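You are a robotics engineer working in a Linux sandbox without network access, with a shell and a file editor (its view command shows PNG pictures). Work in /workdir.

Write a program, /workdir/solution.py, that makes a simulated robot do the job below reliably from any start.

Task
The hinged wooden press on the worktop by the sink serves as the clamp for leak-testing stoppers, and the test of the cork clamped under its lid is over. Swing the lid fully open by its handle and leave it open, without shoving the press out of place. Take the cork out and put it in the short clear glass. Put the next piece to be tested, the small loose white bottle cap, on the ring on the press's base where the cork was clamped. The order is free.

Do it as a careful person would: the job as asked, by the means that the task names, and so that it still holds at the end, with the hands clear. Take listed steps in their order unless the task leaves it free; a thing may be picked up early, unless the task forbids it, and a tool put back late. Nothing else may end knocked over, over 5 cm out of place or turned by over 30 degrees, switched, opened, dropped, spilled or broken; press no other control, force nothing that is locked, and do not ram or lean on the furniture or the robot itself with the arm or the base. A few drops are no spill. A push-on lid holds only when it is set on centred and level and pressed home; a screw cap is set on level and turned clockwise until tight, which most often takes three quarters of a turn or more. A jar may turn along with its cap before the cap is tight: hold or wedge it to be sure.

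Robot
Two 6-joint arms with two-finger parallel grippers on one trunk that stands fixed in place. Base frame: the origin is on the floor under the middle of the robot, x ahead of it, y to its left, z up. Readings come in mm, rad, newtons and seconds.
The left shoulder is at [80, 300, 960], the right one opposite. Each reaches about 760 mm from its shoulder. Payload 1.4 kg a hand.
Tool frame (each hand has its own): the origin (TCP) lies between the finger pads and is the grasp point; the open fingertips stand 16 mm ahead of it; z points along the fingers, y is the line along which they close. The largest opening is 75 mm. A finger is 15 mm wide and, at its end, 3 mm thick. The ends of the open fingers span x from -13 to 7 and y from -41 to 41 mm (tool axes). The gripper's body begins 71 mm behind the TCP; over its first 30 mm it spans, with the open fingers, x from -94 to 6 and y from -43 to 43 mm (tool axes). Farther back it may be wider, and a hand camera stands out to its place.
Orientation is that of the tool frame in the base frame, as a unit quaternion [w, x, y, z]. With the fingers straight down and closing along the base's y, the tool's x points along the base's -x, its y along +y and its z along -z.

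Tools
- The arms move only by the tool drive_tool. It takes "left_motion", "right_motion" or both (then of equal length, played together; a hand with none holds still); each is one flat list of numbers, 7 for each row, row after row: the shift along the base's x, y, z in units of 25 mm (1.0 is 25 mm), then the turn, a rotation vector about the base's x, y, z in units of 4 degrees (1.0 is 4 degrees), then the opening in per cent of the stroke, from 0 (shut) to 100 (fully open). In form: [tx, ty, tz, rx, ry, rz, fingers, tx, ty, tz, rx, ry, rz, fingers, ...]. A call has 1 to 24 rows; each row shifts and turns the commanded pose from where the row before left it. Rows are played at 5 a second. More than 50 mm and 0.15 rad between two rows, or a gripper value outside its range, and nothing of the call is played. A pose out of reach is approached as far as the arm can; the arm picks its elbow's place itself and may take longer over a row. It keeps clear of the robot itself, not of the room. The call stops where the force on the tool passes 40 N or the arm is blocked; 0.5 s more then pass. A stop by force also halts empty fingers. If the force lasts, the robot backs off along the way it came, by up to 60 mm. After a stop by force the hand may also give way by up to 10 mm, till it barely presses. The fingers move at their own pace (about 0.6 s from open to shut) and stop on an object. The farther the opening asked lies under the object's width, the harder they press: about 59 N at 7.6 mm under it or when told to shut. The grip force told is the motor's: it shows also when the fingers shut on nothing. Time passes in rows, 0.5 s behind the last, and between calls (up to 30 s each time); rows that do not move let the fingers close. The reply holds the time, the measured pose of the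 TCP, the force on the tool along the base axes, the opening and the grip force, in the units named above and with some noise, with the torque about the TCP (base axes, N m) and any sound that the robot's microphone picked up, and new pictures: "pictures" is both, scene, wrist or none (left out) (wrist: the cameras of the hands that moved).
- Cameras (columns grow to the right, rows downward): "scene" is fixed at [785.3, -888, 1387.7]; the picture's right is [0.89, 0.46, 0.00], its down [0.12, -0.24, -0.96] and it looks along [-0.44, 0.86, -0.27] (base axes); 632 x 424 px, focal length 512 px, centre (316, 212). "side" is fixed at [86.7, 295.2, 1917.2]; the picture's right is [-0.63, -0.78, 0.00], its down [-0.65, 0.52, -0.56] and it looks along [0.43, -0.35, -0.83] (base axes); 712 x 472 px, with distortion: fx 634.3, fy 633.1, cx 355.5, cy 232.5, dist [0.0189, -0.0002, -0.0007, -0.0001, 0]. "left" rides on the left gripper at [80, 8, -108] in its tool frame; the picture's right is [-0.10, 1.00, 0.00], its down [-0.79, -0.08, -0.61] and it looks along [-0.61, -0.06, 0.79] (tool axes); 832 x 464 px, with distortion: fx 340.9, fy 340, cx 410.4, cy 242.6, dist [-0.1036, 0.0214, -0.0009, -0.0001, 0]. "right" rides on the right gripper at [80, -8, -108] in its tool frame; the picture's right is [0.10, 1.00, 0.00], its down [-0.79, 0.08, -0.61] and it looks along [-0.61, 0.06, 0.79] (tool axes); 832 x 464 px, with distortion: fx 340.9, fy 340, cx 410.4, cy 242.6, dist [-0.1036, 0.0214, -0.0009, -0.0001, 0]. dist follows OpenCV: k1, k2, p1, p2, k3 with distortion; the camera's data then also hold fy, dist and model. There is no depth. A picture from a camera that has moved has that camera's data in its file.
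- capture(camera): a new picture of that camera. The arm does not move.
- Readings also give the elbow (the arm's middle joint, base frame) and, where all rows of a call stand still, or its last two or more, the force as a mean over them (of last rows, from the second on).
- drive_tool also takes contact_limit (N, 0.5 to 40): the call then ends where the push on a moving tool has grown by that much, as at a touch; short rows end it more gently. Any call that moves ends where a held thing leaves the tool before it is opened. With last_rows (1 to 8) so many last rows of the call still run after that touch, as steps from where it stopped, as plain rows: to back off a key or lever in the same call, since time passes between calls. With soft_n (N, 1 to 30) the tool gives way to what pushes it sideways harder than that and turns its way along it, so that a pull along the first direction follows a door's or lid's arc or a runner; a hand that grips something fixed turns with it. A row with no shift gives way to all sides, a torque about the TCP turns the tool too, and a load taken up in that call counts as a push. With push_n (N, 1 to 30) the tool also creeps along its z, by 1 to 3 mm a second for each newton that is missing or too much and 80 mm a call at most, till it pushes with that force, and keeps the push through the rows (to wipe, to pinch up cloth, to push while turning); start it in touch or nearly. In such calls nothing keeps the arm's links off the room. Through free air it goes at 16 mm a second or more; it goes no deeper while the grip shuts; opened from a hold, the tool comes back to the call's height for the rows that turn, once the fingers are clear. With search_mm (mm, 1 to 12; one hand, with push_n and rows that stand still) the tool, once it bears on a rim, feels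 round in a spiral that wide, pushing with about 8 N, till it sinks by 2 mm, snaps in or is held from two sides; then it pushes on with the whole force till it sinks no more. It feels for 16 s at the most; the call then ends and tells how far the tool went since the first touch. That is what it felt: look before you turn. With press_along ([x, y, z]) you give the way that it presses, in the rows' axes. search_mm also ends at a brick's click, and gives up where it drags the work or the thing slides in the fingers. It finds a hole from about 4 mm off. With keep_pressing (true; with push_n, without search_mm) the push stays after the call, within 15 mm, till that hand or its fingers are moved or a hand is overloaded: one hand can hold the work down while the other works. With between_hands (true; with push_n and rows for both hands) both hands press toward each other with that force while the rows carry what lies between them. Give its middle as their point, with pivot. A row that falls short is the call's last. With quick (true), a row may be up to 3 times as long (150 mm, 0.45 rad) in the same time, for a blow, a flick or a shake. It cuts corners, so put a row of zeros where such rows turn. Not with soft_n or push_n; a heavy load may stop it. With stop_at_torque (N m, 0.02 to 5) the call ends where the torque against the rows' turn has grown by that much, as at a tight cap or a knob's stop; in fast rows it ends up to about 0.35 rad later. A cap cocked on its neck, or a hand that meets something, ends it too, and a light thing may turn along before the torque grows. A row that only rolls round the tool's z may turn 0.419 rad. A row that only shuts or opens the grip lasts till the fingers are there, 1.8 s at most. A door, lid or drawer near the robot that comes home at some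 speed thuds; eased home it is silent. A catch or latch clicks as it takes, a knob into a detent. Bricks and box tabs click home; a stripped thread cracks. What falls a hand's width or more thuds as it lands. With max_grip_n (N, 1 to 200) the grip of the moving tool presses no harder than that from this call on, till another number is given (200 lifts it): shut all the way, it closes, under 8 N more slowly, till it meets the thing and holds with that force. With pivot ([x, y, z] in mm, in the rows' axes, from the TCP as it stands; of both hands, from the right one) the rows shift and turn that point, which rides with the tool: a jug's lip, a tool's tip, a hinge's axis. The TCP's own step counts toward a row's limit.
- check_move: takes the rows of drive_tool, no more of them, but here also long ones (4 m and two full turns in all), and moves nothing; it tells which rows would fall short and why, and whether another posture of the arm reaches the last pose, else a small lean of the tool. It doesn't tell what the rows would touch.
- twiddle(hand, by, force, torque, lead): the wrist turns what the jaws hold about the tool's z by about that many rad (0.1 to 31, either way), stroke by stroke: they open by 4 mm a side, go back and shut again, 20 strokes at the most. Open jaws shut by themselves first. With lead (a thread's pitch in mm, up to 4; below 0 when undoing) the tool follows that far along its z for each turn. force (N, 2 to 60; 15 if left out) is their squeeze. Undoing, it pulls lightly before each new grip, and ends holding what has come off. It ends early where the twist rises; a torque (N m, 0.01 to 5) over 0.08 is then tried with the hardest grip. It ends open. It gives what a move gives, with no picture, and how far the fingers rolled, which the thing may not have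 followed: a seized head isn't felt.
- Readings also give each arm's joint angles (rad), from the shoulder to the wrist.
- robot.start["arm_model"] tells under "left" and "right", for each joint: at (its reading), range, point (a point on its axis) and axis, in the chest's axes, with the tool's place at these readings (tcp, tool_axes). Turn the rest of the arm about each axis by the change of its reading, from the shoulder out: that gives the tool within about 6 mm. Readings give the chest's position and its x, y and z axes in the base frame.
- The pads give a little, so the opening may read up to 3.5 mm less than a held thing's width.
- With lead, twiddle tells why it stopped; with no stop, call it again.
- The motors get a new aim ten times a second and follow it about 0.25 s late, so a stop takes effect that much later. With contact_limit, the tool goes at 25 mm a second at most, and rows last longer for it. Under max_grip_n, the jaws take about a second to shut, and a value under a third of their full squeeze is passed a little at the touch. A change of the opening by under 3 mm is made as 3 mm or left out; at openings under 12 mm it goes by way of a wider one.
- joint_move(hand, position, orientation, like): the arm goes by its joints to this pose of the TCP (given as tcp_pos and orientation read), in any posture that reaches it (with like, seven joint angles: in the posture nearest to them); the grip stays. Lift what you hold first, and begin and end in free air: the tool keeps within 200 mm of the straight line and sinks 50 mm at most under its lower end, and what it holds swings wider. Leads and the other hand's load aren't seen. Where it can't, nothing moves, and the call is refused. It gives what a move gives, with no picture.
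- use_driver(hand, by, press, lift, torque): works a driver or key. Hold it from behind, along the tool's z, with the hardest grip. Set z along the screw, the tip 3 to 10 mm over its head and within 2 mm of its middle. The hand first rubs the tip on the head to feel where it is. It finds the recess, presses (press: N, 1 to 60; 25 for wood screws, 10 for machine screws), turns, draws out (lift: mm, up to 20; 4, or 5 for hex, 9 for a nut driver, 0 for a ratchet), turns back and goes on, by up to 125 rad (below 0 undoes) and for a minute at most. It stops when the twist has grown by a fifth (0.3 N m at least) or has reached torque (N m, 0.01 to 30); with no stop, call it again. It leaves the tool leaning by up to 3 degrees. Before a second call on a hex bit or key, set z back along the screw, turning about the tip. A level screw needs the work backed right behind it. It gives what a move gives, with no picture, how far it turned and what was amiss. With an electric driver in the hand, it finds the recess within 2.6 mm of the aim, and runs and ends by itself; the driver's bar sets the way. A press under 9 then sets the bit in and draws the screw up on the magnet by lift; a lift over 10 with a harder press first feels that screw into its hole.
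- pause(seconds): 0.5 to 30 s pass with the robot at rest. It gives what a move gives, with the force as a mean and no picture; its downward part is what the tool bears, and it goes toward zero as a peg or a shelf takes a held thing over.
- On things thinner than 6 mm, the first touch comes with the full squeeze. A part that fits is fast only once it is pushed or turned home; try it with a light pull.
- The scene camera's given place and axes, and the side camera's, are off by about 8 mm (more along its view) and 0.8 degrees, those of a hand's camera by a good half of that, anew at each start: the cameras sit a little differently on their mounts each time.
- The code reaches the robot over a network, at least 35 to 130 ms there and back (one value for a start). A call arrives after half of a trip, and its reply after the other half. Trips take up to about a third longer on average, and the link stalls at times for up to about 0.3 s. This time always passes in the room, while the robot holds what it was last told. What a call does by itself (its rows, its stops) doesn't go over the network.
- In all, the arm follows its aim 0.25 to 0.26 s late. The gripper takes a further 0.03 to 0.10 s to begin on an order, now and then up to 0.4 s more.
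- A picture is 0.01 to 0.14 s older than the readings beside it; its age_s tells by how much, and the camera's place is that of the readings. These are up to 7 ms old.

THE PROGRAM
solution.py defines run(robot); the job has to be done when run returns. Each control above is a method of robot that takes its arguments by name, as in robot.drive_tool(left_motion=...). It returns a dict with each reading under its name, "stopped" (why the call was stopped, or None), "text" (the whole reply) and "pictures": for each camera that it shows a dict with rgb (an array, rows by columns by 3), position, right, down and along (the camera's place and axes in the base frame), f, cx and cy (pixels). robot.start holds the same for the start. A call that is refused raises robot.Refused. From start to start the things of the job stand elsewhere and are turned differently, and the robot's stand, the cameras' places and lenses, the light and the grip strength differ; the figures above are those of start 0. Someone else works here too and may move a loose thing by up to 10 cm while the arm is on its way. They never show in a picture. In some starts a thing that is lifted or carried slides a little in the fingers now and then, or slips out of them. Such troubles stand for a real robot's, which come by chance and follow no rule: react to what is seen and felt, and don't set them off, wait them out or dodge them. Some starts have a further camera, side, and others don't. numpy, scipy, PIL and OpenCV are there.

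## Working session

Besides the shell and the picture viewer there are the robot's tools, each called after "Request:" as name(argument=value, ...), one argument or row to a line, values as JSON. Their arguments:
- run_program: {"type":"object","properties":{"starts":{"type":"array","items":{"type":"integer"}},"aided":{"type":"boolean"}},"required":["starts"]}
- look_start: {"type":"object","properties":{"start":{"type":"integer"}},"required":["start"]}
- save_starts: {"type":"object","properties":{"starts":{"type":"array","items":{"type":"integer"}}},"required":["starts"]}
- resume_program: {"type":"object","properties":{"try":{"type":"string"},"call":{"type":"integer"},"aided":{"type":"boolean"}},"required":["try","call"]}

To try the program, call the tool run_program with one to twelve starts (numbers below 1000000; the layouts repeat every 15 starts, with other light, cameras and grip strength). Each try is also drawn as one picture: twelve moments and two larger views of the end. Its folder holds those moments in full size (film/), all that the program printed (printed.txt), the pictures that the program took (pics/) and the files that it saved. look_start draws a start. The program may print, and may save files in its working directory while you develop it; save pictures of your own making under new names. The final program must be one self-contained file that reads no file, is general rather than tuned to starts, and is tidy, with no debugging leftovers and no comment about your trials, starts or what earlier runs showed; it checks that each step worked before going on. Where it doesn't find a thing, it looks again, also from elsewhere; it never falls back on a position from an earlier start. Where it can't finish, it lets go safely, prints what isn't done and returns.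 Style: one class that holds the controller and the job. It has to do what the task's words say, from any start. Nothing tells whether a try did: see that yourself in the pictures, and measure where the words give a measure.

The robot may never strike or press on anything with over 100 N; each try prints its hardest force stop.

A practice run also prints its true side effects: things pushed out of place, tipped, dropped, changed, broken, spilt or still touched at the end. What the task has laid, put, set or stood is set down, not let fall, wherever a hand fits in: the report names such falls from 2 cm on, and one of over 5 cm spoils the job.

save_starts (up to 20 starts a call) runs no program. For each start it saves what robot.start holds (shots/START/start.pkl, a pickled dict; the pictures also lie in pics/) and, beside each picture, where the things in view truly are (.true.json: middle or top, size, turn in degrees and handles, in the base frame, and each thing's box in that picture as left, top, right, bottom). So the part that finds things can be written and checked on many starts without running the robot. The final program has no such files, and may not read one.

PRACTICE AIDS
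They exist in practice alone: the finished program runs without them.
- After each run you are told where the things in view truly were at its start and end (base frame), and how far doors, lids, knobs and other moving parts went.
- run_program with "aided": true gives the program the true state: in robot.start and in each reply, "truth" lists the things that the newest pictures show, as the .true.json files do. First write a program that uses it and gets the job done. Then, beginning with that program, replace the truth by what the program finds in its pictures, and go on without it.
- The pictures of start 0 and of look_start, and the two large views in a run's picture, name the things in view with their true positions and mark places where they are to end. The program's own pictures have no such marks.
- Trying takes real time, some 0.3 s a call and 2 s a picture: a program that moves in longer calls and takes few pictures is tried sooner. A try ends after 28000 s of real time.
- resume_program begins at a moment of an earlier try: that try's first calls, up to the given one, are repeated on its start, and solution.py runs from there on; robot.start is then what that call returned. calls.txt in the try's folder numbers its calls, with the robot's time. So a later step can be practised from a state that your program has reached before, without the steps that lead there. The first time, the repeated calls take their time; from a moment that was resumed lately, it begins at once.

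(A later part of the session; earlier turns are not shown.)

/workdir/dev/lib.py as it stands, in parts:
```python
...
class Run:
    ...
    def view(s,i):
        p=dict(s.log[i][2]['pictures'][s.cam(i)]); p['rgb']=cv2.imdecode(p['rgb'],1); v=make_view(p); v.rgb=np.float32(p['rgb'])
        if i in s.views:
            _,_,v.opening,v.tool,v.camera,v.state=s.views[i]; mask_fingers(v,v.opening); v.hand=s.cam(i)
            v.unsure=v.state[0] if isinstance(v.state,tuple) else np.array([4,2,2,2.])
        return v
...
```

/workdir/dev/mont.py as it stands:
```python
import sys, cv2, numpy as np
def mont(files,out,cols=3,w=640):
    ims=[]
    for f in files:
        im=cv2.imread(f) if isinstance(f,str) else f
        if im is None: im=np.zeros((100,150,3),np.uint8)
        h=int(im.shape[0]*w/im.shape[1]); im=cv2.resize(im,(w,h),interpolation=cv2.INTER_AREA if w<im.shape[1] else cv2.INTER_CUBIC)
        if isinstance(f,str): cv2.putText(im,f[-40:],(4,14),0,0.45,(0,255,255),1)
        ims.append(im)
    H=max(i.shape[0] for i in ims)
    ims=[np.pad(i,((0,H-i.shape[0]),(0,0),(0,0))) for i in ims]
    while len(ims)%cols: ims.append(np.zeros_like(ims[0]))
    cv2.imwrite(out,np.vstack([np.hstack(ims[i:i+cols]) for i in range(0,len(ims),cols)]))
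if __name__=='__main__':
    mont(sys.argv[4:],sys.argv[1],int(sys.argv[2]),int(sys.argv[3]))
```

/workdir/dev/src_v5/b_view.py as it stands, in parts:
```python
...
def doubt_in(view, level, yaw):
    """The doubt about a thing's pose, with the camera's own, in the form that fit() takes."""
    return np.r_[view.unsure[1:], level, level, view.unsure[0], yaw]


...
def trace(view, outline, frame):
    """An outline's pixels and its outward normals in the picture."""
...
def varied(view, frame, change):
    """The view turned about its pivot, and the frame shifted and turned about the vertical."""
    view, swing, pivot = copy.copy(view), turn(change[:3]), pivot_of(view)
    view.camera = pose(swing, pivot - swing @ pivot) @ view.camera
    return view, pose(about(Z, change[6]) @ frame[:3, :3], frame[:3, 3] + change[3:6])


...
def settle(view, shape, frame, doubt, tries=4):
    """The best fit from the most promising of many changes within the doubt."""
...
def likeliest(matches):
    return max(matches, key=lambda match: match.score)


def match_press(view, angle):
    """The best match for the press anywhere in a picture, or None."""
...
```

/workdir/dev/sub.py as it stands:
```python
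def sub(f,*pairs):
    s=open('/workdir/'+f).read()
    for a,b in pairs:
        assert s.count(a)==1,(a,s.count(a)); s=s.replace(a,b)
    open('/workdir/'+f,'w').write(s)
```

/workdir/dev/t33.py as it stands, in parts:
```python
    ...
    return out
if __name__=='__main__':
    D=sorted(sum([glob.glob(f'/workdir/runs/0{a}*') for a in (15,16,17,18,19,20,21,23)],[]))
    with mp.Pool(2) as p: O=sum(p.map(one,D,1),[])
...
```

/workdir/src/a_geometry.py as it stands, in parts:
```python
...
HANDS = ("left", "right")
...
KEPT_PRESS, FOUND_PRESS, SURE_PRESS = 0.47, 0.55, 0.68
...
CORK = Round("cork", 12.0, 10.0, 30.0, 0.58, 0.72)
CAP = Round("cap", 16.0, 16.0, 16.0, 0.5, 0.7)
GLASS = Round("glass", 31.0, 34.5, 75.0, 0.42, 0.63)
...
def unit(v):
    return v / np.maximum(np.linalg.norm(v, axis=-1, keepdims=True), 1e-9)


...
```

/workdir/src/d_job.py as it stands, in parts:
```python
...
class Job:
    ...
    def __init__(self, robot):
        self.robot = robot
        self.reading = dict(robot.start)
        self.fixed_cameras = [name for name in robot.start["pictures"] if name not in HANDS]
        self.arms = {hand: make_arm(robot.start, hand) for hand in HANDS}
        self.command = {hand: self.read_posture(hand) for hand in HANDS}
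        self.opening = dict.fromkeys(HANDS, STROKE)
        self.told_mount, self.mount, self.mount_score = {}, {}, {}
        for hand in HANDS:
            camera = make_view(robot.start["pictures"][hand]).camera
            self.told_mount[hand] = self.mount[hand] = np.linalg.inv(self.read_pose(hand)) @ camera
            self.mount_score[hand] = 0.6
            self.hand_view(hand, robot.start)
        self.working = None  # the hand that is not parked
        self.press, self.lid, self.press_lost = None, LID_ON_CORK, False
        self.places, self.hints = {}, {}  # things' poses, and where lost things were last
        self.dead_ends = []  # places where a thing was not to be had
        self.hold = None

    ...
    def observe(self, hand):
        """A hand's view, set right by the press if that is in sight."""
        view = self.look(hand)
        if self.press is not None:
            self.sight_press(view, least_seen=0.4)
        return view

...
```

```bash
cd /workdir; grep -h "scan True cap" runs/0{17,18,19,20,21}*/trace.txt | sed 's/ yaw.*\] \[/ [/; s/seen //' | awk '{print $6, $9,$10,$11,$12,$13,$14,$15}' | sort -r | head -50
```

```text
[7.9s]       
[14.1s]       
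[13.7s]       
[13.1s]       
[12.5s]       
[12.0s]       
0.94 [567.7 -40.9 955.9] up 1.0 [13.6s] 
0.94 [560.1 -37.6 955. ] up 1.0 [12.5s]
0.93 [557.3 -15.7 955.9] up 1.0 [12.5s] 
0.93 [550.8 -51.4 955.1] up 1.0 [14.5s] 
0.93 [550.8 -17.7 955. ] up 1.0 [12.2s]
0.91 [555. -65.7 955. ] up 1.0 [14.0s]
0.91 [553.8 -11.4 954.6] up 1.0 [13.6s] 
0.91 [552.4 -29.5 955.4] up 1.0 [10.6s] 
0.90 [555.4 -59.9 954.4] up 1.0 [13.6s] 
0.90 [545.8 -20.7 955.3] up 1.0 [12.8s] 
0.89 [562.2 -19. 955. ] up 1.0 [12.2s]
0.88 [558.6 -17.4 954.9] up 1.0 [11.6s] 
0.82 [ 522.9 -163.4 924.8] up 1.0 [12.9s]
0.81 [ 496. -222.2 923.8] up 1.0 [15.0s]
0.78 [ 505.7 -192.5 924. ] up 1.0
0.78 [ 502.9 -200.5 927.3] up 1.0 [13.0s]
0.77 [ 530.1 -145.1 925.1] up 1.0 [15.1s]
0.76 [ 561.4 -114.9 926.9] up 1.0 [13.5s]
0.75 [ 509.5 -197.7 926.5] up 1.0 [14.6s]
0.74 [ 498.3 -199.5 924.8] up 1.0 [11.8s]
0.73 [ 517.8 -202.4 925.9] up 1.0 [14.6s]
0.71 [ 510.7 -238. 927.8] up 1.0 [11.4s]
0.71 [ 445.4 -252.3 924.2] up 1.0 [12.5s]
0.70 [ 560. -113.8 928.3] up 1.0 [14.8s]
0.70 [ 529.6 -261. 928.2] up 1.0 [12.3s]
0.70 [ 513.3 -249.5 926.8] up 1.0 [13.8s]
0.70 [ 491.1 -250.4 926.9] up 1.0 [11.2s]
0.69 [ 515.6 -249.2 926.8] up 1.0 [13.5s]
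0.69 [ 504.2 -193.7 927. ] up 1.0
0.69 [ 492.9 -248.4 924.5] up 1.0 [14.2s]
0.68 [ 515.2 -239.2 928. ] up 1.0
0.65 [ 491.1 -249.1 926.5] up 1.0 [13.6s]
0.64 [515.2 295.1 937.3] up 0.0 [13.4s] 
0.60 [ 538.4 -259.2 924.3] up 1.0 [12.5s]
0.60 [ 537.7 -258.6 924. ] up 1.0
0.59 [731.9 -67.5 935.7] up 0.0 [10.9s] 
0.59 [568.9 83.9 935.5] up 0.0 [11.7s] 
0.57 [754.4 170.2 935.8] up 0.0 [10.6s] 
0.57 [675.4 129.5 935. ] up 0.0 [12.8s]
0.57 [523.4 286.1 935.9] up 0.0 [14.3s] 
0.55 [ 654.1 -356.9 935.4] up 0.0 [6.8s]
0.55 [ 633.9 -286.3 936. ] up 0.0
0.54 [755.6 -4.4 936.6] up 0.0 [12.0s] 
0.54 [690.4 105. 935.8] up 0.0 [6.5s] 
```

```bash
cd /workdir; sed -i 's/CAP = Round("cap", 16.0, 16.0, 16.0, 0.5, 0.7)/CAP = Round("cap", 16.0, 16.0, 16.0, 0.5, 0.66)/' src/a_geometry.py; cd dev; cat > t34.py <<'E'
from lib import *
import re
E=[];O=[];seen=set()
for d in sorted(glob.glob('/workdir/runs/0*/trace.txt')):
    n=int(d.split('start')[1].split('/')[0]); t=open(d).read()
    if n in seen: continue
    m=re.search(r"spot_press press #3 score (\S+) seen \S+ at \[([^\]]*)\] up \S+ yaw (\S+)",t)
    if not m: continue
    seen.add(n)
    p=np.array(m[2].split(),float)-(677,56+50*(n%15==12),920); 
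    S=re.findall(r"sight_press press #([4-6]) score (\S+) seen \S+ at \[([^\]]*)\] up \S+ yaw \S+ lid \S+ offs \[([^\]]*)\]",t)
    E.append(np.r_[n,float(m[1])*100,p,float(m[3])+150])
    for s in S: O.append(np.r_[n,float(s[1])*100,np.array(s[3].split(),float)])
E=np.array(E);O=np.array(O); print(len(E),E[:,1:].mean(0),E[:,1:].std(0)); print(E[np.argsort(-np.hypot(E[:,2],E[:,3]))[:5]])
print(len(O),O[:,1:].mean(0),O[:,1:].std(0),np.abs(O[:,1:]).max(0),O[:,1].min())
E
python3 t34.py
```

```text
77 [76.  -4.2  2.3  2.4 -0.1] [ 4.4 13.2 11.6  4.6  0.7]
[[ 31.   58.   22.6 -40.9   4.5  -4. ]
 [ 74.   79.  -45.6  -1.6   7.8   0.8]
 [208.   73.  -30.3  12.6  -0.4   1.3]
 [ 32.   74.  -16.9  26.2  -2.4  -0.1]
 [ 47.   81.  -25.8  16.3   1.5   0.4]]
148 [66.4  0.   0.   0.2 -0.3  0.3 -0.2] [3.9 0.9 0.8 0.9 1.7 0.8 1.4] [76.   1.9  2.   2.4  5.2  2.   3.4] 56.99999999999999
```

```bash
cd /workdir/dev; cat > t35.py <<'E'
from lib import *
import multiprocessing as mp
def one(d):
    name=d.split('/')[-1]; R=Run(name); out=[]; rng=np.random.default_rng(int(name.split('start')[1]))
    caps=[i for i in R.caps if i in R.views]
    for i in caps[:3]:
        ev=[e for e in R.ev if e[0]==i and e[1]=='press']
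        if not ev: continue
        _,_,lid,frame,cam,sc=ev[-1]
        v=R.view(i); fix=cam@np.linalg.inv(v.camera); v.camera=cam; v.tool=fix@v.tool
        first=[e for e in R.ev if e[0]==i and e[1]=='view'][0]; v.unsure=first[5][0]
        row=[]
        for off,k in ((45,1),(60,1),(20,2),(45,2)):
            ch=np.r_[unit(rng.normal(size=3))*v.unsure[1:]*k*1.6,unit(rng.normal(size=2))*off,rng.normal()*v.unsure[0],0]
            w,f=varied(v,frame,ch); w.tool=w.camera@np.linalg.inv(v.camera)@v.tool
            def ok(m): return m is not None and m.score>KEPT_PRESS and np.linalg.norm((np.linalg.inv(m.view.camera)@m.frame-np.linalg.inv(cam)@frame)[:3,3])<8
            shape=partial(press_outline,lid)
            ms=[settle(w,shape,f,doubt_in(w,l,.3)) for l in (6,20)]
            a=likeliest(ms); b=likeliest(ms+[settle(w,shape,f,doubt_in(w,40,.3))]); 
            c=likeliest([a,settle(a.view,shape,a.frame,doubt_in(w,20,.3))])
            g=match_press(w,lid) if i!=caps[2] else None
            row.append([ok(a),ok(b),ok(c),ok(a) or ok(g),(not ok(a)) and a.score>KEPT_PRESS])
        out.append((caps.index(i),row,v.unsure))
    return out
if __name__=='__main__':
    D=sorted(sum([glob.glob(f'/workdir/runs/0{a}*') for a in (15,16)],[]))
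    with mp.Pool(2) as p: O=sum(p.map(one,D,1),[])
    for k in range(3):
        A=np.array([o[1] for o in O if o[0]==k]); print(k,len(A),np.mean([o[2] for o in O if o[0]==k],0)); print(A.sum(0))
E
export OMP_NUM_THREADS=1; time python3 t35.py
```

```text
0 18 [13.2  1.9  3.1  2.6]
[[18 18 18 18  0]
 [17 18 18 18  1]
 [18 18 18 18  0]
 [13 17 18 14  2]]
1 18 [13.2  1.9  3.1  2.6]
[[11 13 13 15  6]
 [10 13 12 15  7]
 [11 11 13 13  7]
 [ 8 11 13 10  6]]
2 18 [5.  0.9 1.  1. ]
[[18 18 18 18  0]
 [16 18 18 16  1]
 [18 18 18 18  0]
 [16 18 18 16  0]]
real	5m54.757s
user	11m22.823s
sys	0m9.285s
```

```bash
cd /workdir/dev; cat > t36.py <<'E'
from lib import *
import re
E=[];seen=set()
for d in sorted(glob.glob('/workdir/runs/0*/trace.txt'))[::-1]:
    n=int(d.split('start')[1].split('/')[0]); t=open(d).read()
    if n in seen: continue
    m=re.search(r"spot_press press #3 score (\S+) seen \S+ at \[([^\]]*)\] up \S+ yaw (\S+)",t)
    S=re.findall(r"sight_press press #([4-6]) score (\S+) seen \S+ at \[([^\]]*)\] up \S+ yaw \S+ lid \S+ offs \[([^\]]*)\]",t)
    if not m or len(S)<2: continue
    seen.add(n); P=[np.array(x.split(),float)[:2] for x in (m[2],S[0][2],S[1][2])]
    E.append([n,np.linalg.norm(P[0]-P[2]),np.linalg.norm(P[1]-P[2]),np.linalg.norm(P[0]-P[1])])
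E=np.array(E); print(len(E)); print(np.percentile(E[:,1:],(50,90,100),axis=0))
E
python3 t36.py
```

```text
74
[[13.4  5.8 15.7]
 [24.7 10.9 30.2]
 [42.5 17.2 38.4]]
```

```bash
cd /workdir; python3 - <<'E'
import sys; sys.path.insert(0,'dev')
from sub import sub
sub('src/d_job.py',
("""        for hand in HANDS:
            view = self.observe(hand)
""","""        for hand in HANDS:
            # Most of an arm's shift is the fixed cameras' error, so the first arm's is a good guess.
            self.arms[hand].shift = self.arms[HANDS[0]].shift.copy()
            view = self.observe(hand)
"""))
E
dev/build.sh; (cd dev; python3 lint.py); dev/build.sh wrap; cat dev/summ.py | head -30
```

```text
unused globals ['run']
unused methods []
unknown self attrs set()
unused methods ['__init__']
unknown self attrs set()
long [1232]
from lib import *
import re
for d in sorted(sum([glob.glob(f'/workdir/runs/{a}*') for a in sys.argv[1:]],[])):
    name=d.split('/')[-1]; L,E=pickle.load(open(d+'/log.pkl','rb')); T={}
    for n,k,r in L:
        for t in r.get('truth') or []:
            if t.get('centre',[999])[0]<820: T[t['name']]=t
    tr=open(d+'/trace.txt').read()
    def lo(p):
        v=[float(x) for x in re.findall(p+r' #\d+ score (\S+)',tr)]; return f'{min(v):.2f}/{np.median(v):.2f}' if v else '-'
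    errs=np.array([[float(x) for x in m.split()] for m in re.findall(r'err \[([^\]]*)\]',tr)])
    s=f"{name} spot {lo('spot_press press')}({tr.count('spot_press press none')}) press {lo('sight_press press')}({tr.count('sight_press press none')}) glass {lo('sight glass')}({tr.count('glass none')}) cork {lo('sight cork')}({tr.count('cork none')}) cap {lo('sight cap')}({tr.count('cap none')}) hold {lo('sight_hold [a-z]*')} errz {errs[:,2].min()},{errs[:,2].max()}"
    if 'bottle cork' in T: s+=f" cork-glass {np.subtract(T['bottle cork']['centre'],T['rum glass']['centre'])}"
    print(s)
```

Request:
run_program(
  starts=[208,212,213,214,215,216,217,218,219,220,221,222],
)

```text
start 208: the program ran to its end; ended at 125 s after 72 calls; force stops 0; side effects: none; picture: runs/024_start208/film.png
truly, at the start (base frame, mm): plantain press lid middle [591.0, 6.0, 994.0], turned to 14.5 degrees (shut 0.0, open 112.0); bottle cork middle [597.0, 10.0, 963.0], turned -90.0 degrees; rum glass middle [386.0, 262.0, 958.0], turned 63.0 degrees; lid middle [520.0, -250.0, 928.0], turned -90.0 degrees; ring on the plantain press top [597.0, 10.0, 948.0], turned 120.0 degrees; cutlery cupboard left drawer middle [519.0, 230.0, 765.0], slid to 0.0 (shut 0.0, open 420.0); plantain press middle [562.0, -11.0, 948.0], turned -60.0 degrees
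truly, at the end (base frame, mm): plantain press lid middle [720.0, 81.0, 1050.0], turned to 112.0 degrees (shut 0.0, open 112.0); rum glass middle [455.0, 221.0, 958.0], turned 68.0 degrees; lid middle [598.0, 9.0, 956.0], turned -67.0 degrees; ring on the plantain press top [597.0, 10.0, 948.0], turned 120.0 degrees; plantain press middle [562.0, -11.0, 948.0], turned -60.0 degrees; cutlery cupboard left drawer middle [519.0, 230.0, 765.0], slid to 0.0 (shut 0.0, open 420.0)
truly, parts that move: plantain press lid turns from 0 (shut) to 112 (open) degrees: 14.5 at the start, 14.5 to 112 on the way, 112 at the end; cutlery cupboard left drawer slides from 0 (shut) to 420 (open) mm: 0 at the start, 0 to 0 on the way, 0 at the end; cutlery cupboard right drawer slides from 0 (shut) to 420 (open) mm: 0 at the start, 0 to 0 on the way, 0 at the end; spray bottle trigger turns from 0 (shut) to 20 (open) degrees: -0 at the start, -0 to -0 on the way, -0 at the end
Done.
mount [86. 93.] time 125.4 calls 73

start 212: the program ran to its end; ended at 123 s after 73 calls; force stops 0; side effects: none; picture: runs/024_start212/film.png
truly, at the start (base frame, mm): plantain press lid middle [591.0, 6.0, 994.0], turned to 14.5 degrees (shut 0.0, open 112.0); bottle cork middle [597.0, 10.0, 963.0], turned -90.0 degrees; rum glass middle [531.0, 257.0, 958.0], turned -16.0 degrees; lid middle [520.0, -250.0, 928.0], turned -90.0 degrees; ring on the plantain press top [597.0, 10.0, 948.0], turned 120.0 degrees; cutlery cupboard left drawer middle [519.0, 230.0, 765.0], slid to 0.0 (shut 0.0, open 420.0); plantain press middle [562.0, -11.0, 948.0], turned -60.0 degrees
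truly, at the end (base frame, mm): plantain press lid middle [720.0, 81.0, 1050.0], turned to 112.0 degrees (shut 0.0, open 112.0); bottle cork middle [532.0, 257.0, 944.0], turned -66.0 degrees; rum glass middle [531.0, 257.0, 958.0], turned -17.0 degrees; lid middle [596.0, 10.0, 956.0], turned -67.0 degrees; ring on the plantain press top [597.0, 10.0, 948.0], turned 120.0 degrees; plantain press middle [562.0, -10.0, 948.0], turned -60.0 degrees; cutlery cupboard left drawer middle [519.0, 230.0, 765.0], slid to 0.0 (shut 0.0, open 420.0); cutlery cupboard right drawer middle [519.0, -214.0, 765.0], slid to 0.0 (shut 0.0, open 420.0)
truly, parts that move: plantain press lid turns from 0 (shut) to 112 (open) degrees: 14.5 at the start, 14.5 to 112 on the way, 112 at the end; cutlery cupboard left drawer slides from 0 (shut) to 420 (open) mm: 0 at the start, 0 to 0 on the way, 0 at the end; cutlery cupboard right drawer slides from 0 (shut) to 420 (open) mm: 0 at the start, 0 to 0 on the way, 0 at the end; spray bottle trigger turns from 0 (shut) to 20 (open) degrees: -0 at the start, -0 to -0 on the way, -0 at the end
Done.
mount [87. 89.] time 123.2 calls 74

start 213: the program ran to its end; ended at 124 s after 71 calls; force stops 0; side effects: none; picture: runs/024_start213/film.png
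truly, at the start (base frame, mm): plantain press lid middle [591.0, 6.0, 994.0], turned to 14.5 degrees (shut 0.0, open 112.0); bottle cork middle [597.0, 10.0, 963.0], turned -90.0 degrees; rum glass middle [379.0, 270.0, 958.0], turned -54.0 degrees; lid middle [520.0, -250.0, 928.0], turned -90.0 degrees; ring on the plantain press top [597.0, 10.0, 948.0], turned 120.0 degrees; cutlery cupboard left drawer middle [519.0, 230.0, 765.0], slid to 0.0 (shut 0.0, open 420.0); plantain press middle [562.0, -11.0, 948.0], turned -60.0 degrees
truly, at the end (base frame, mm): plantain press lid middle [720.0, 81.0, 1050.0], turned to 112.0 degrees (shut 0.0, open 112.0); rum glass middle [379.0, 270.0, 958.0], turned -54.0 degrees; lid middle [599.0, 9.0, 956.0], turned -64.0 degrees; ring on the plantain press top [597.0, 10.0, 948.0], turned 120.0 degrees; plantain press middle [562.0, -10.0, 948.0], turned -60.0 degrees; cutlery cupboard left drawer middle [519.0, 230.0, 765.0], slid to 0.0 (shut 0.0, open 420.0); cutlery cupboard right drawer middle [519.0, -214.0, 765.0], slid to 0.0 (shut 0.0, open 420.0)
truly, parts that move: plantain press lid turns from 0 (shut) to 112 (open) degrees: 14.5 at the start, 14.5 to 112 on the way, 112 at the end; cutlery cupboard left drawer slides from 0 (shut) to 420 (open) mm: 0 at the start, 0 to 0 on the way, 0 at the end; cutlery cupboard right drawer slides from 0 (shut) to 420 (open) mm: 0 at the start, 0 to 0 on the way, 0 at the end; spray bottle trigger turns from 0 (shut) to 20 (open) degrees: -0 at the start, -0 to -0 on the way, -0 at the end
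Done.
mount [86. 92.] time 124.3 calls 72

start 214: the program ran to its end; ended at 133 s after 75 calls; force stops 0; side effects: none; picture: runs/024_start214/film.png
truly, at the start (base frame, mm): plantain press lid middle [591.0, 6.0, 994.0], turned to 14.5 degrees (shut 0.0, open 112.0); bottle cork middle [597.0, 10.0, 963.0], turned -90.0 degrees; rum glass middle [427.0, 268.0, 958.0], turned -54.0 degrees; lid middle [520.0, -250.0, 928.0], turned -90.0 degrees; ring on the plantain press top [597.0, 10.0, 948.0], turned 120.0 degrees; cutlery cupboard left drawer middle [519.0, 230.0, 765.0], slid to 0.0 (shut 0.0, open 420.0); plantain press middle [562.0, -11.0, 948.0], turned -60.0 degrees
truly, at the end (base frame, mm): plantain press lid middle [720.0, 81.0, 1050.0], turned to 112.0 degrees (shut 0.0, open 112.0); rum glass middle [427.0, 268.0, 958.0], turned -54.0 degrees; lid middle [598.0, 10.0, 956.0], turned -67.0 degrees; ring on the plantain press top [597.0, 10.0, 948.0], turned 120.0 degrees; plantain press middle [562.0, -11.0, 948.0], turned -60.0 degrees; cutlery cupboard left drawer middle [519.0, 230.0, 765.0], slid to 0.0 (shut 0.0, open 420.0); cutlery cupboard right drawer middle [519.0, -214.0, 765.0], slid to 0.0 (shut 0.0, open 420.0)
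truly, parts that move: plantain press lid turns from 0 (shut) to 112 (open) degrees: 14.5 at the start, 14.5 to 112 on the way, 112 at the end; cutlery cupboard left drawer slides from 0 (shut) to 420 (open) mm: 0 at the start, 0 to 0 on the way, 0 at the end; cutlery cupboard right drawer slides from 0 (shut) to 420 (open) mm: 0 at the start, 0 to 0 on the way, 0 at the end; spray bottle trigger turns from 0 (shut) to 20 (open) degrees: -0 at the start, -0 to -0 on the way, -0 at the end
Done.
mount [89. 94.] time 133.1 calls 76

start 215: the program ran to its end; ended at 127 s after 75 calls; force stops 0; side effects: none; picture: runs/024_start215/film.png
truly, at the start (base frame, mm): plantain press lid middle [591.0, 6.0, 994.0], turned to 14.5 degrees (shut 0.0, open 112.0); bottle cork middle [597.0, 10.0, 963.0], turned -90.0 degrees; rum glass middle [491.0, 206.0, 958.0], turned -81.0 degrees; lid middle [520.0, -250.0, 928.0], turned -90.0 degrees; ring on the plantain press top [597.0, 10.0, 948.0], turned 120.0 degrees; cutlery cupboard left drawer middle [519.0, 230.0, 765.0], slid to 0.0 (shut 0.0, open 420.0); plantain press middle [562.0, -11.0, 948.0], turned -60.0 degrees
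truly, at the end (base frame, mm): plantain press lid middle [720.0, 81.0, 1050.0], turned to 112.0 degrees (shut 0.0, open 112.0); bottle cork middle [489.0, 207.0, 944.0], turned -74.0 degrees; rum glass middle [491.0, 206.0, 958.0], turned -81.0 degrees; lid middle [600.0, 10.0, 956.0], turned -67.0 degrees; ring on the plantain press top [597.0, 10.0, 948.0], turned 120.0 degrees; plantain press middle [562.0, -10.0, 948.0], turned -60.0 degrees; cutlery cupboard left drawer middle [519.0, 230.0, 765.0], slid to 0.0 (shut 0.0, open 420.0)
truly, parts that move: plantain press lid turns from 0 (shut) to 112 (open) degrees: 14.5 at the start, 14.5 to 112 on the way, 112 at the end; cutlery cupboard left drawer slides from 0 (shut) to 420 (open) mm: 0 at the start, 0 to 0 on the way, 0 at the end; cutlery cupboard right drawer slides from 0 (shut) to 420 (open) mm: 0 at the start, 0 to 0 on the way, 0 at the end; spray bottle trigger turns from 0 (shut) to 20 (open) degrees: -0 at the start, -0 to -0 on the way, -0 at the end
Done.
mount [87. 93.] time 127.1 calls 76

start 216: the program ran to its end; ended at 123 s after 71 calls; force stops 0; side effects: none; picture: runs/024_start216/film.png
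truly, at the start (base frame, mm): plantain press lid middle [591.0, 6.0, 994.0], turned to 14.5 degrees (shut 0.0, open 112.0); bottle cork middle [597.0, 10.0, 963.0], turned -90.0 degrees; rum glass middle [423.0, 195.0, 958.0], turned 72.0 degrees; lid middle [520.0, -250.0, 928.0], turned -90.0 degrees; ring on the plantain press top [597.0, 10.0, 948.0], turned 120.0 degrees; cutlery cupboard left drawer middle [519.0, 230.0, 765.0], slid to 0.0 (shut 0.0, open 420.0); plantain press middle [562.0, -11.0, 948.0], turned -60.0 degrees
truly, at the end (base frame, mm): plantain press lid middle [720.0, 81.0, 1050.0], turned to 112.0 degrees (shut 0.0, open 112.0); rum glass middle [423.0, 195.0, 958.0], turned 72.0 degrees; lid middle [600.0, 11.0, 956.0], turned -66.0 degrees; ring on the plantain press top [597.0, 10.0, 948.0], turned 120.0 degrees; plantain press middle [562.0, -10.0, 948.0], turned -60.0 degrees; cutlery cupboard left drawer middle [519.0, 230.0, 765.0], slid to 0.0 (shut 0.0, open 420.0); cutlery cupboard right drawer middle [519.0, -214.0, 765.0], slid to 0.0 (shut 0.0, open 420.0)
truly, parts that move: plantain press lid turns from 0 (shut) to 112 (open) degrees: 14.5 at the start, 14.5 to 112 on the way, 112 at the end; cutlery cupboard left drawer slides from 0 (shut) to 420 (open) mm: 0 at the start, 0 to 0 on the way, 0 at the end; cutlery cupboard right drawer slides from 0 (shut) to 420 (open) mm: 0 at the start, 0 to 0 on the way, 0 at the end; spray bottle trigger turns from 0 (shut) to 20 (open) degrees: -0 at the start, -0 to -0 on the way, -0 at the end
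Done.
mount [87. 92.] time 123.4 calls 72

start 217: the program ran to its end; ended at 124 s after 72 calls; force stops 0; side effects: none; picture: runs/024_start217/film.png
truly, at the start (base frame, mm): plantain press lid middle [591.0, 6.0, 994.0], turned to 14.5 degrees (shut 0.0, open 112.0); bottle cork middle [597.0, 10.0, 963.0], turned -90.0 degrees; rum glass middle [492.0, 214.0, 958.0], turned 38.0 degrees; lid middle [520.0, -250.0, 928.0], turned -90.0 degrees; ring on the plantain press top [597.0, 10.0, 948.0], turned 120.0 degrees; cutlery cupboard left drawer middle [519.0, 230.0, 765.0], slid to 0.0 (shut 0.0, open 420.0); plantain press middle [562.0, -11.0, 948.0], turned -60.0 degrees
truly, at the end (base frame, mm): plantain press lid middle [720.0, 81.0, 1050.0], turned to 112.0 degrees (shut 0.0, open 112.0); rum glass middle [492.0, 214.0, 958.0], turned 38.0 degrees; lid middle [597.0, 12.0, 956.0], turned -66.0 degrees; ring on the plantain press top [597.0, 10.0, 948.0], turned 120.0 degrees; plantain press middle [562.0, -10.0, 948.0], turned -60.0 degrees; cutlery cupboard right drawer middle [519.0, -214.0, 765.0], slid to 0.0 (shut 0.0, open 420.0); cutlery cupboard left drawer middle [519.0, 230.0, 765.0], slid to 0.0 (shut 0.0, open 420.0)
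truly, parts that move: plantain press lid turns from 0 (shut) to 112 (open) degrees: 14.5 at the start, 14.5 to 112 on the way, 112 at the end; cutlery cupboard left drawer slides from 0 (shut) to 420 (open) mm: 0 at the start, 0 to 0 on the way, 0 at the end; cutlery cupboard right drawer slides from 0 (shut) to 420 (open) mm: 0 at the start, 0 to 0 on the way, 0 at the end; spray bottle trigger turns from 0 (shut) to 20 (open) degrees: -0 at the start, -0 to -0 on the way, -0 at the end
Done.
mount [86. 94.] time 123.5 calls 73

start 218: the program ran to its end; ended at 149 s after 77 calls; force stops 0; side effects: none; picture: runs/024_start218/film.png
truly, at the start (base frame, mm): plantain press lid middle [591.0, 6.0, 994.0], turned to 14.5 degrees (shut 0.0, open 112.0); bottle cork middle [597.0, 10.0, 963.0], turned -90.0 degrees; rum glass middle [441.0, 268.0, 958.0], turned -97.0 degrees; lid middle [520.0, -250.0, 928.0], turned -90.0 degrees; ring on the plantain press top [597.0, 10.0, 948.0], turned 120.0 degrees; cutlery cupboard left drawer middle [519.0, 230.0, 765.0], slid to 0.0 (shut 0.0, open 420.0); plantain press middle [562.0, -11.0, 948.0], turned -60.0 degrees
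truly, at the end (base frame, mm): plantain press lid middle [720.0, 81.0, 1050.0], turned to 112.0 degrees (shut 0.0, open 112.0); rum glass middle [442.0, 268.0, 958.0], turned -96.0 degrees; lid middle [597.0, 10.0, 956.0], turned -67.0 degrees; ring on the plantain press top [597.0, 10.0, 948.0], turned 120.0 degrees; plantain press middle [561.0, -10.0, 948.0], turned -60.0 degrees; cutlery cupboard left drawer middle [519.0, 230.0, 765.0], slid to 0.0 (shut 0.0, open 420.0)
truly, parts that move: plantain press lid turns from 0 (shut) to 112 (open) degrees: 14.5 at the start, 14.5 to 112 on the way, 112 at the end; cutlery cupboard left drawer slides from 0 (shut) to 420 (open) mm: 0 at the start, 0 to 0 on the way, 0 at the end; cutlery cupboard right drawer slides from 0 (shut) to 420 (open) mm: 0 at the start, 0 to 0 on the way, 0 at the end; spray bottle trigger turns from 0 (shut) to 20 (open) degrees: -0 at the start, -0 to -0 on the way, -0 at the end
Setback: the cork stands elsewhere
Done.
mount [86. 94.] time 148.5 calls 78

start 219: the program ran to its end; ended at 141 s after 79 calls; force stops 0; side effects: none; picture: runs/024_start219/film.png
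truly, at the start (base frame, mm): plantain press lid middle [591.0, 6.0, 994.0], turned to 14.5 degrees (shut 0.0, open 112.0); bottle cork middle [597.0, 10.0, 963.0], turned -90.0 degrees; rum glass middle [364.0, 222.0, 958.0], turned 20.0 degrees; lid middle [520.0, -250.0, 928.0], turned -90.0 degrees; ring on the plantain press top [597.0, 10.0, 948.0], turned 120.0 degrees; cutlery cupboard left drawer middle [519.0, 230.0, 765.0], slid to 0.0 (shut 0.0, open 420.0); plantain press middle [562.0, -11.0, 948.0], turned -60.0 degrees
truly, at the end (base frame, mm): plantain press lid middle [720.0, 81.0, 1050.0], turned to 112.0 degrees (shut 0.0, open 112.0); rum glass middle [364.0, 222.0, 958.0], turned 20.0 degrees; lid middle [597.0, 11.0, 956.0], turned -71.0 degrees; ring on the plantain press top [597.0, 10.0, 948.0], turned 120.0 degrees; plantain press middle [562.0, -10.0, 948.0], turned -60.0 degrees; cutlery cupboard left drawer middle [519.0, 230.0, 765.0], slid to 0.0 (shut 0.0, open 420.0); cutlery cupboard right drawer middle [519.0, -214.0, 765.0], slid to 0.0 (shut 0.0, open 420.0)
truly, parts that move: plantain press lid turns from 0 (shut) to 112 (open) degrees: 14.5 at the start, 14.5 to 112 on the way, 112 at the end; cutlery cupboard left drawer slides from 0 (shut) to 420 (open) mm: 0 at the start, 0 to 0 on the way, 0 at the end; cutlery cupboard right drawer slides from 0 (shut) to 420 (open) mm: 0 at the start, 0 to 0 on the way, 0 at the end; spray bottle trigger turns from 0 (shut) to 20 (open) degrees: -0 at the start, -0 to -0 on the way, -0 at the end
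Done.
mount [79. 91.] time 141.2 calls 80

start 220: the program ran to its end; ended at 129 s after 77 calls; force stops 0; side effects: none; picture: runs/024_start220/film.png
truly, at the start (base frame, mm): plantain press lid middle [591.0, 6.0, 994.0], turned to 14.5 degrees (shut 0.0, open 112.0); bottle cork middle [597.0, 10.0, 963.0], turned -90.0 degrees; rum glass middle [524.0, 213.0, 958.0], turned -177.0 degrees; lid middle [520.0, -250.0, 928.0], turned -90.0 degrees; ring on the plantain press top [597.0, 10.0, 948.0], turned 120.0 degrees; cutlery cupboard left drawer middle [519.0, 230.0, 765.0], slid to 0.0 (shut 0.0, open 420.0); plantain press middle [562.0, -11.0, 948.0], turned -60.0 degrees
truly, at the end (base frame, mm): plantain press lid middle [720.0, 81.0, 1050.0], turned to 112.0 degrees (shut 0.0, open 112.0); bottle cork middle [525.0, 213.0, 944.0], turned -72.0 degrees; rum glass middle [524.0, 213.0, 958.0], turned -177.0 degrees; lid middle [597.0, 10.0, 956.0], turned -68.0 degrees; ring on the plantain press top [597.0, 10.0, 948.0], turned 120.0 degrees; plantain press middle [562.0, -10.0, 948.0], turned -60.0 degrees; cutlery cupboard left drawer middle [519.0, 230.0, 765.0], slid to 0.0 (shut 0.0, open 420.0)
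truly, parts that move: plantain press lid turns from 0 (shut) to 112 (open) degrees: 14.5 at the start, 14.5 to 112 on the way, 112 at the end; cutlery cupboard left drawer slides from 0 (shut) to 420 (open) mm: 0 at the start, 0 to 0 on the way, 0 at the end; cutlery cupboard right drawer slides from 0 (shut) to 420 (open) mm: 0 at the start, 0 to 0 on the way, 0 at the end; spray bottle trigger turns from 0 (shut) to 20 (open) degrees: -0 at the start, -0 to -0 on the way, -0 at the end
Done.
mount [87. 92.] time 129.1 calls 78

start 221: the program ran to its end; ended at 129 s after 75 calls; force stops 0; side effects: none; picture: runs/024_start221/film.png
truly, at the start (base frame, mm): plantain press lid middle [591.0, 6.0, 994.0], turned to 14.5 degrees (shut 0.0, open 112.0); bottle cork middle [597.0, 10.0, 963.0], turned -90.0 degrees; rum glass middle [441.0, 224.0, 958.0], turned 109.0 degrees; lid middle [520.0, -250.0, 928.0], turned -90.0 degrees; ring on the plantain press top [597.0, 10.0, 948.0], turned 120.0 degrees; cutlery cupboard left drawer middle [519.0, 230.0, 765.0], slid to 0.0 (shut 0.0, open 420.0); plantain press middle [562.0, -11.0, 948.0], turned -60.0 degrees
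truly, at the end (base frame, mm): plantain press lid middle [720.0, 81.0, 1050.0], turned to 112.0 degrees (shut 0.0, open 112.0); rum glass middle [441.0, 224.0, 958.0], turned 109.0 degrees; lid middle [597.0, 9.0, 956.0], turned -66.0 degrees; ring on the plantain press top [597.0, 10.0, 948.0], turned 120.0 degrees; plantain press middle [562.0, -11.0, 948.0], turned -60.0 degrees; cutlery cupboard left drawer middle [519.0, 230.0, 765.0], slid to 0.0 (shut 0.0, open 420.0); cutlery cupboard right drawer middle [519.0, -214.0, 765.0], slid to 0.0 (shut 0.0, open 420.0)
truly, parts that move: plantain press lid turns from 0 (shut) to 112 (open) degrees: 14.5 at the start, 14.5 to 112 on the way, 112 at the end; cutlery cupboard left drawer slides from 0 (shut) to 420 (open) mm: 0 at the start, 0 to 0 on the way, 0 at the end; cutlery cupboard right drawer slides from 0 (shut) to 420 (open) mm: 0 at the start, 0 to 0 on the way, 0 at the end; spray bottle trigger turns from 0 (shut) to 20 (open) degrees: -0 at the start, -0 to -0 on the way, -0 at the end
Done.
mount [88. 94.] time 128.7 calls 76

start 222: the program ran to its end; ended at 126 s after 72 calls; force stops 0; side effects: none; picture: runs/024_start222/film.png
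truly, at the start (base frame, mm): plantain press lid middle [591.0, 56.0, 994.0], turned to 14.5 degrees (shut 0.0, open 112.0); bottle cork middle [597.0, 60.0, 963.0], turned -90.0 degrees; rum glass middle [387.0, 273.0, 958.0], turned 32.0 degrees; lid middle [520.0, -200.0, 928.0], turned -90.0 degrees; ring on the plantain press top [597.0, 60.0, 948.0], turned 120.0 degrees; cutlery cupboard left drawer middle [519.0, 280.0, 765.0], slid to 0.0 (shut 0.0, open 420.0); plantain press middle [562.0, 39.0, 948.0], turned -60.0 degrees
truly, at the end (base frame, mm): plantain press lid middle [720.0, 131.0, 1050.0], turned to 112.0 degrees (shut 0.0, open 112.0); rum glass middle [387.0, 273.0, 958.0], turned 32.0 degrees; lid middle [599.0, 61.0, 956.0], turned -67.0 degrees; ring on the plantain press top [597.0, 60.0, 948.0], turned 120.0 degrees; plantain press middle [562.0, 39.0, 948.0], turned -60.0 degrees; cutlery cupboard left drawer middle [519.0, 280.0, 765.0], slid to 0.0 (shut 0.0, open 420.0); cutlery cupboard right drawer middle [519.0, -164.0, 765.0], slid to 0.0 (shut 0.0, open 420.0)
truly, parts that move: plantain press lid turns from 0 (shut) to 112 (open) degrees: 14.5 at the start, 14.5 to 112 on the way, 112 at the end; cutlery cupboard left drawer slides from 0 (shut) to 420 (open) mm: 0 at the start, 0 to 0 on the way, 0 at the end; cutlery cupboard right drawer slides from 0 (shut) to 420 (open) mm: 0 at the start, 0 to 0 on the way, 0 at the end; spray bottle trigger turns from 0 (shut) to 20 (open) degrees: -0 at the start, -0 to -0 on the way, -0 at the end
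Done.
mount [86. 93.] time 126.2 calls 73
```

```bash
cd /workdir/dev; cat > lastglass.py <<'E'
import sys,glob,cv2,numpy as np
ims=[]
for d in sorted(sum([glob.glob(f'/workdir/runs/{a}_*') for a in sys.argv[1:]],[])):
    f=sorted(glob.glob(d+'/pics/*_left.png'))[-1]; im=cv2.imread(f); w=im.shape[1]
    c=im[:220,w//2-130:w//2+130].astype(np.float32); c=np.uint8(255*(np.clip(c/np.percentile(c,99),0,1))**.8)
    ims.append(cv2.putText(c,d.split('/')[-1].replace('start',''),(3,214),0,.55,(0,255,255),2))
while len(ims)%6: ims.append(ims[0]*0)
cv2.imwrite('m1.png',np.vstack([np.hstack(ims[i:i+6]) for i in range(0,len(ims),6)]))
E
python3 lastglass.py 022 024; grep -n "glass #" ../runs/024_start208/trace.txt | grep sight | cut -c1-90; grep "sight cork" ../runs/024_start218/trace.txt | cut -c1-90; python3 summ.py 024 | cut -c5-200
```

```text
10:    sight glass #5 score 0.72 seen 1.00 at [430.3 229.4 957.1] up 1.0 yaw 167.8 [0.5s]
46:    sight glass #23 score 0.77 seen 1.00 at [433.  229.6 955.6] up 1.0 yaw 167.8 [0.1s]
73:    sight glass #37 score 0.76 seen 1.00 at [430.8 231.5 955.3] up 1.0 yaw 167.8 [0.1s]
77:    sight glass #39 score 0.73 seen 1.00 at [430.5 231.6 955.4] up 1.0 yaw 167.8 [0.1s]
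81:    sight glass #41 score 0.66 seen 0.77 at [431.2 231.7 955.3] up 1.0 yaw 167.8 [0.1s]
92:    sight glass #48 score 0.78 seen 1.00 at [435.3 229.4 954.8] up 1.0 yaw 167.8 [0.1s]
    sight cork #26 score 0.92 seen 1.00 at [538.3 -37.1 960.4] up 1.0 yaw 128.0 [1.2s]
    sight cork #31 score 0.89 seen 1.00 at [532.8 -44.  960.2] up 1.0 yaw 128.2 [0.1s]
    sight cork #33 score 0.92 seen 1.00 at [531.7 -42.8 961.2] up 1.0 yaw 128.5 [0.1s]
    sight cork #35 score 0.91 seen 1.00 at [531.7 -41.  962.1] up 1.0 yaw 128.5 [0.1s]
    sight cork #37 score 0.89 seen 1.00 at [532.  -40.1 962.3] up 1.0 yaw 128.4 [0.1s] err
start208 spot 0.73/0.74(0) press 0.57/0.72(0) glass 0.66/0.74(0) cork 0.88/0.92(0) cap 0.71/0.80(2) hold 0.81/0.85 errz -4.3,2.4
start212 spot 0.79/0.80(0) press 0.63/0.72(0) glass 0.68/0.74(0) cork 0.82/0.88(0) cap 0.74/0.77(2) hold 0.81/0.86 errz -5.1,1.5
start213 spot 0.73/0.74(0) press 0.56/0.73(0) glass 0.67/0.80(0) cork 0.73/0.89(0) cap 0.82/0.84(2) hold 0.76/0.87 errz -7.1,1.9
start214 spot 0.74/0.75(0) press 0.63/0.73(0) glass 0.80/0.81(0) cork 0.92/0.94(0) cap 0.72/0.83(2) hold 0.87/0.93 errz -14.2,3.2
start215 spot 0.74/0.79(0) press 0.62/0.73(0) glass 0.69/0.78(0) cork 0.86/0.93(0) cap 0.69/0.78(2) hold 0.72/0.85 errz -4.3,4.7
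start216 spot 0.70/0.71(0) press 0.61/0.69(0) glass 0.66/0.76(0) cork 0.84/0.89(0) cap 0.73/0.82(2) hold 0.77/0.92 errz -5.0,2.2
start217 spot 0.73/0.78(0) press 0.58/0.69(0) glass 0.67/0.75(0) cork 0.86/0.91(0) cap 0.69/0.73(2) hold 0.86/0.91 errz -4.5,3.4
start218 spot 0.73/0.78(0) press 0.61/0.72(0) glass 0.69/0.75(0) cork 0.89/0.91(0) cap 0.73/0.80(2) hold 0.85/0.92 errz -4.3,2.9
start219 spot 0.77/0.79(0) press 0.53/0.71(0) glass 0.74/0.77(0) cork 0.82/0.88(0) cap 0.77/0.84(2) hold 0.68/0.85 errz -15.4,2.7
start220 spot 0.74/0.78(0) press 0.63/0.73(0) glass 0.75/0.78(2) cork 0.84/0.90(0) cap 0.74/0.81(2) hold 0.85/0.94 errz -4.3,3.8
start221 spot 0.74/0.76(0) press 0.63/0.74(0) glass 0.75/0.77(0) cork 0.86/0.88(0) cap 0.78/0.84(2) hold 0.82/0.89 errz -9.0,1.6
start222 spot 0.78/0.79(0) press 0.59/0.71(0) glass 0.76/0.80(0) cork 0.87/0.92(0) cap 0.72/0.76(2) hold 0.84/0.90 errz -7.2,1.3
```

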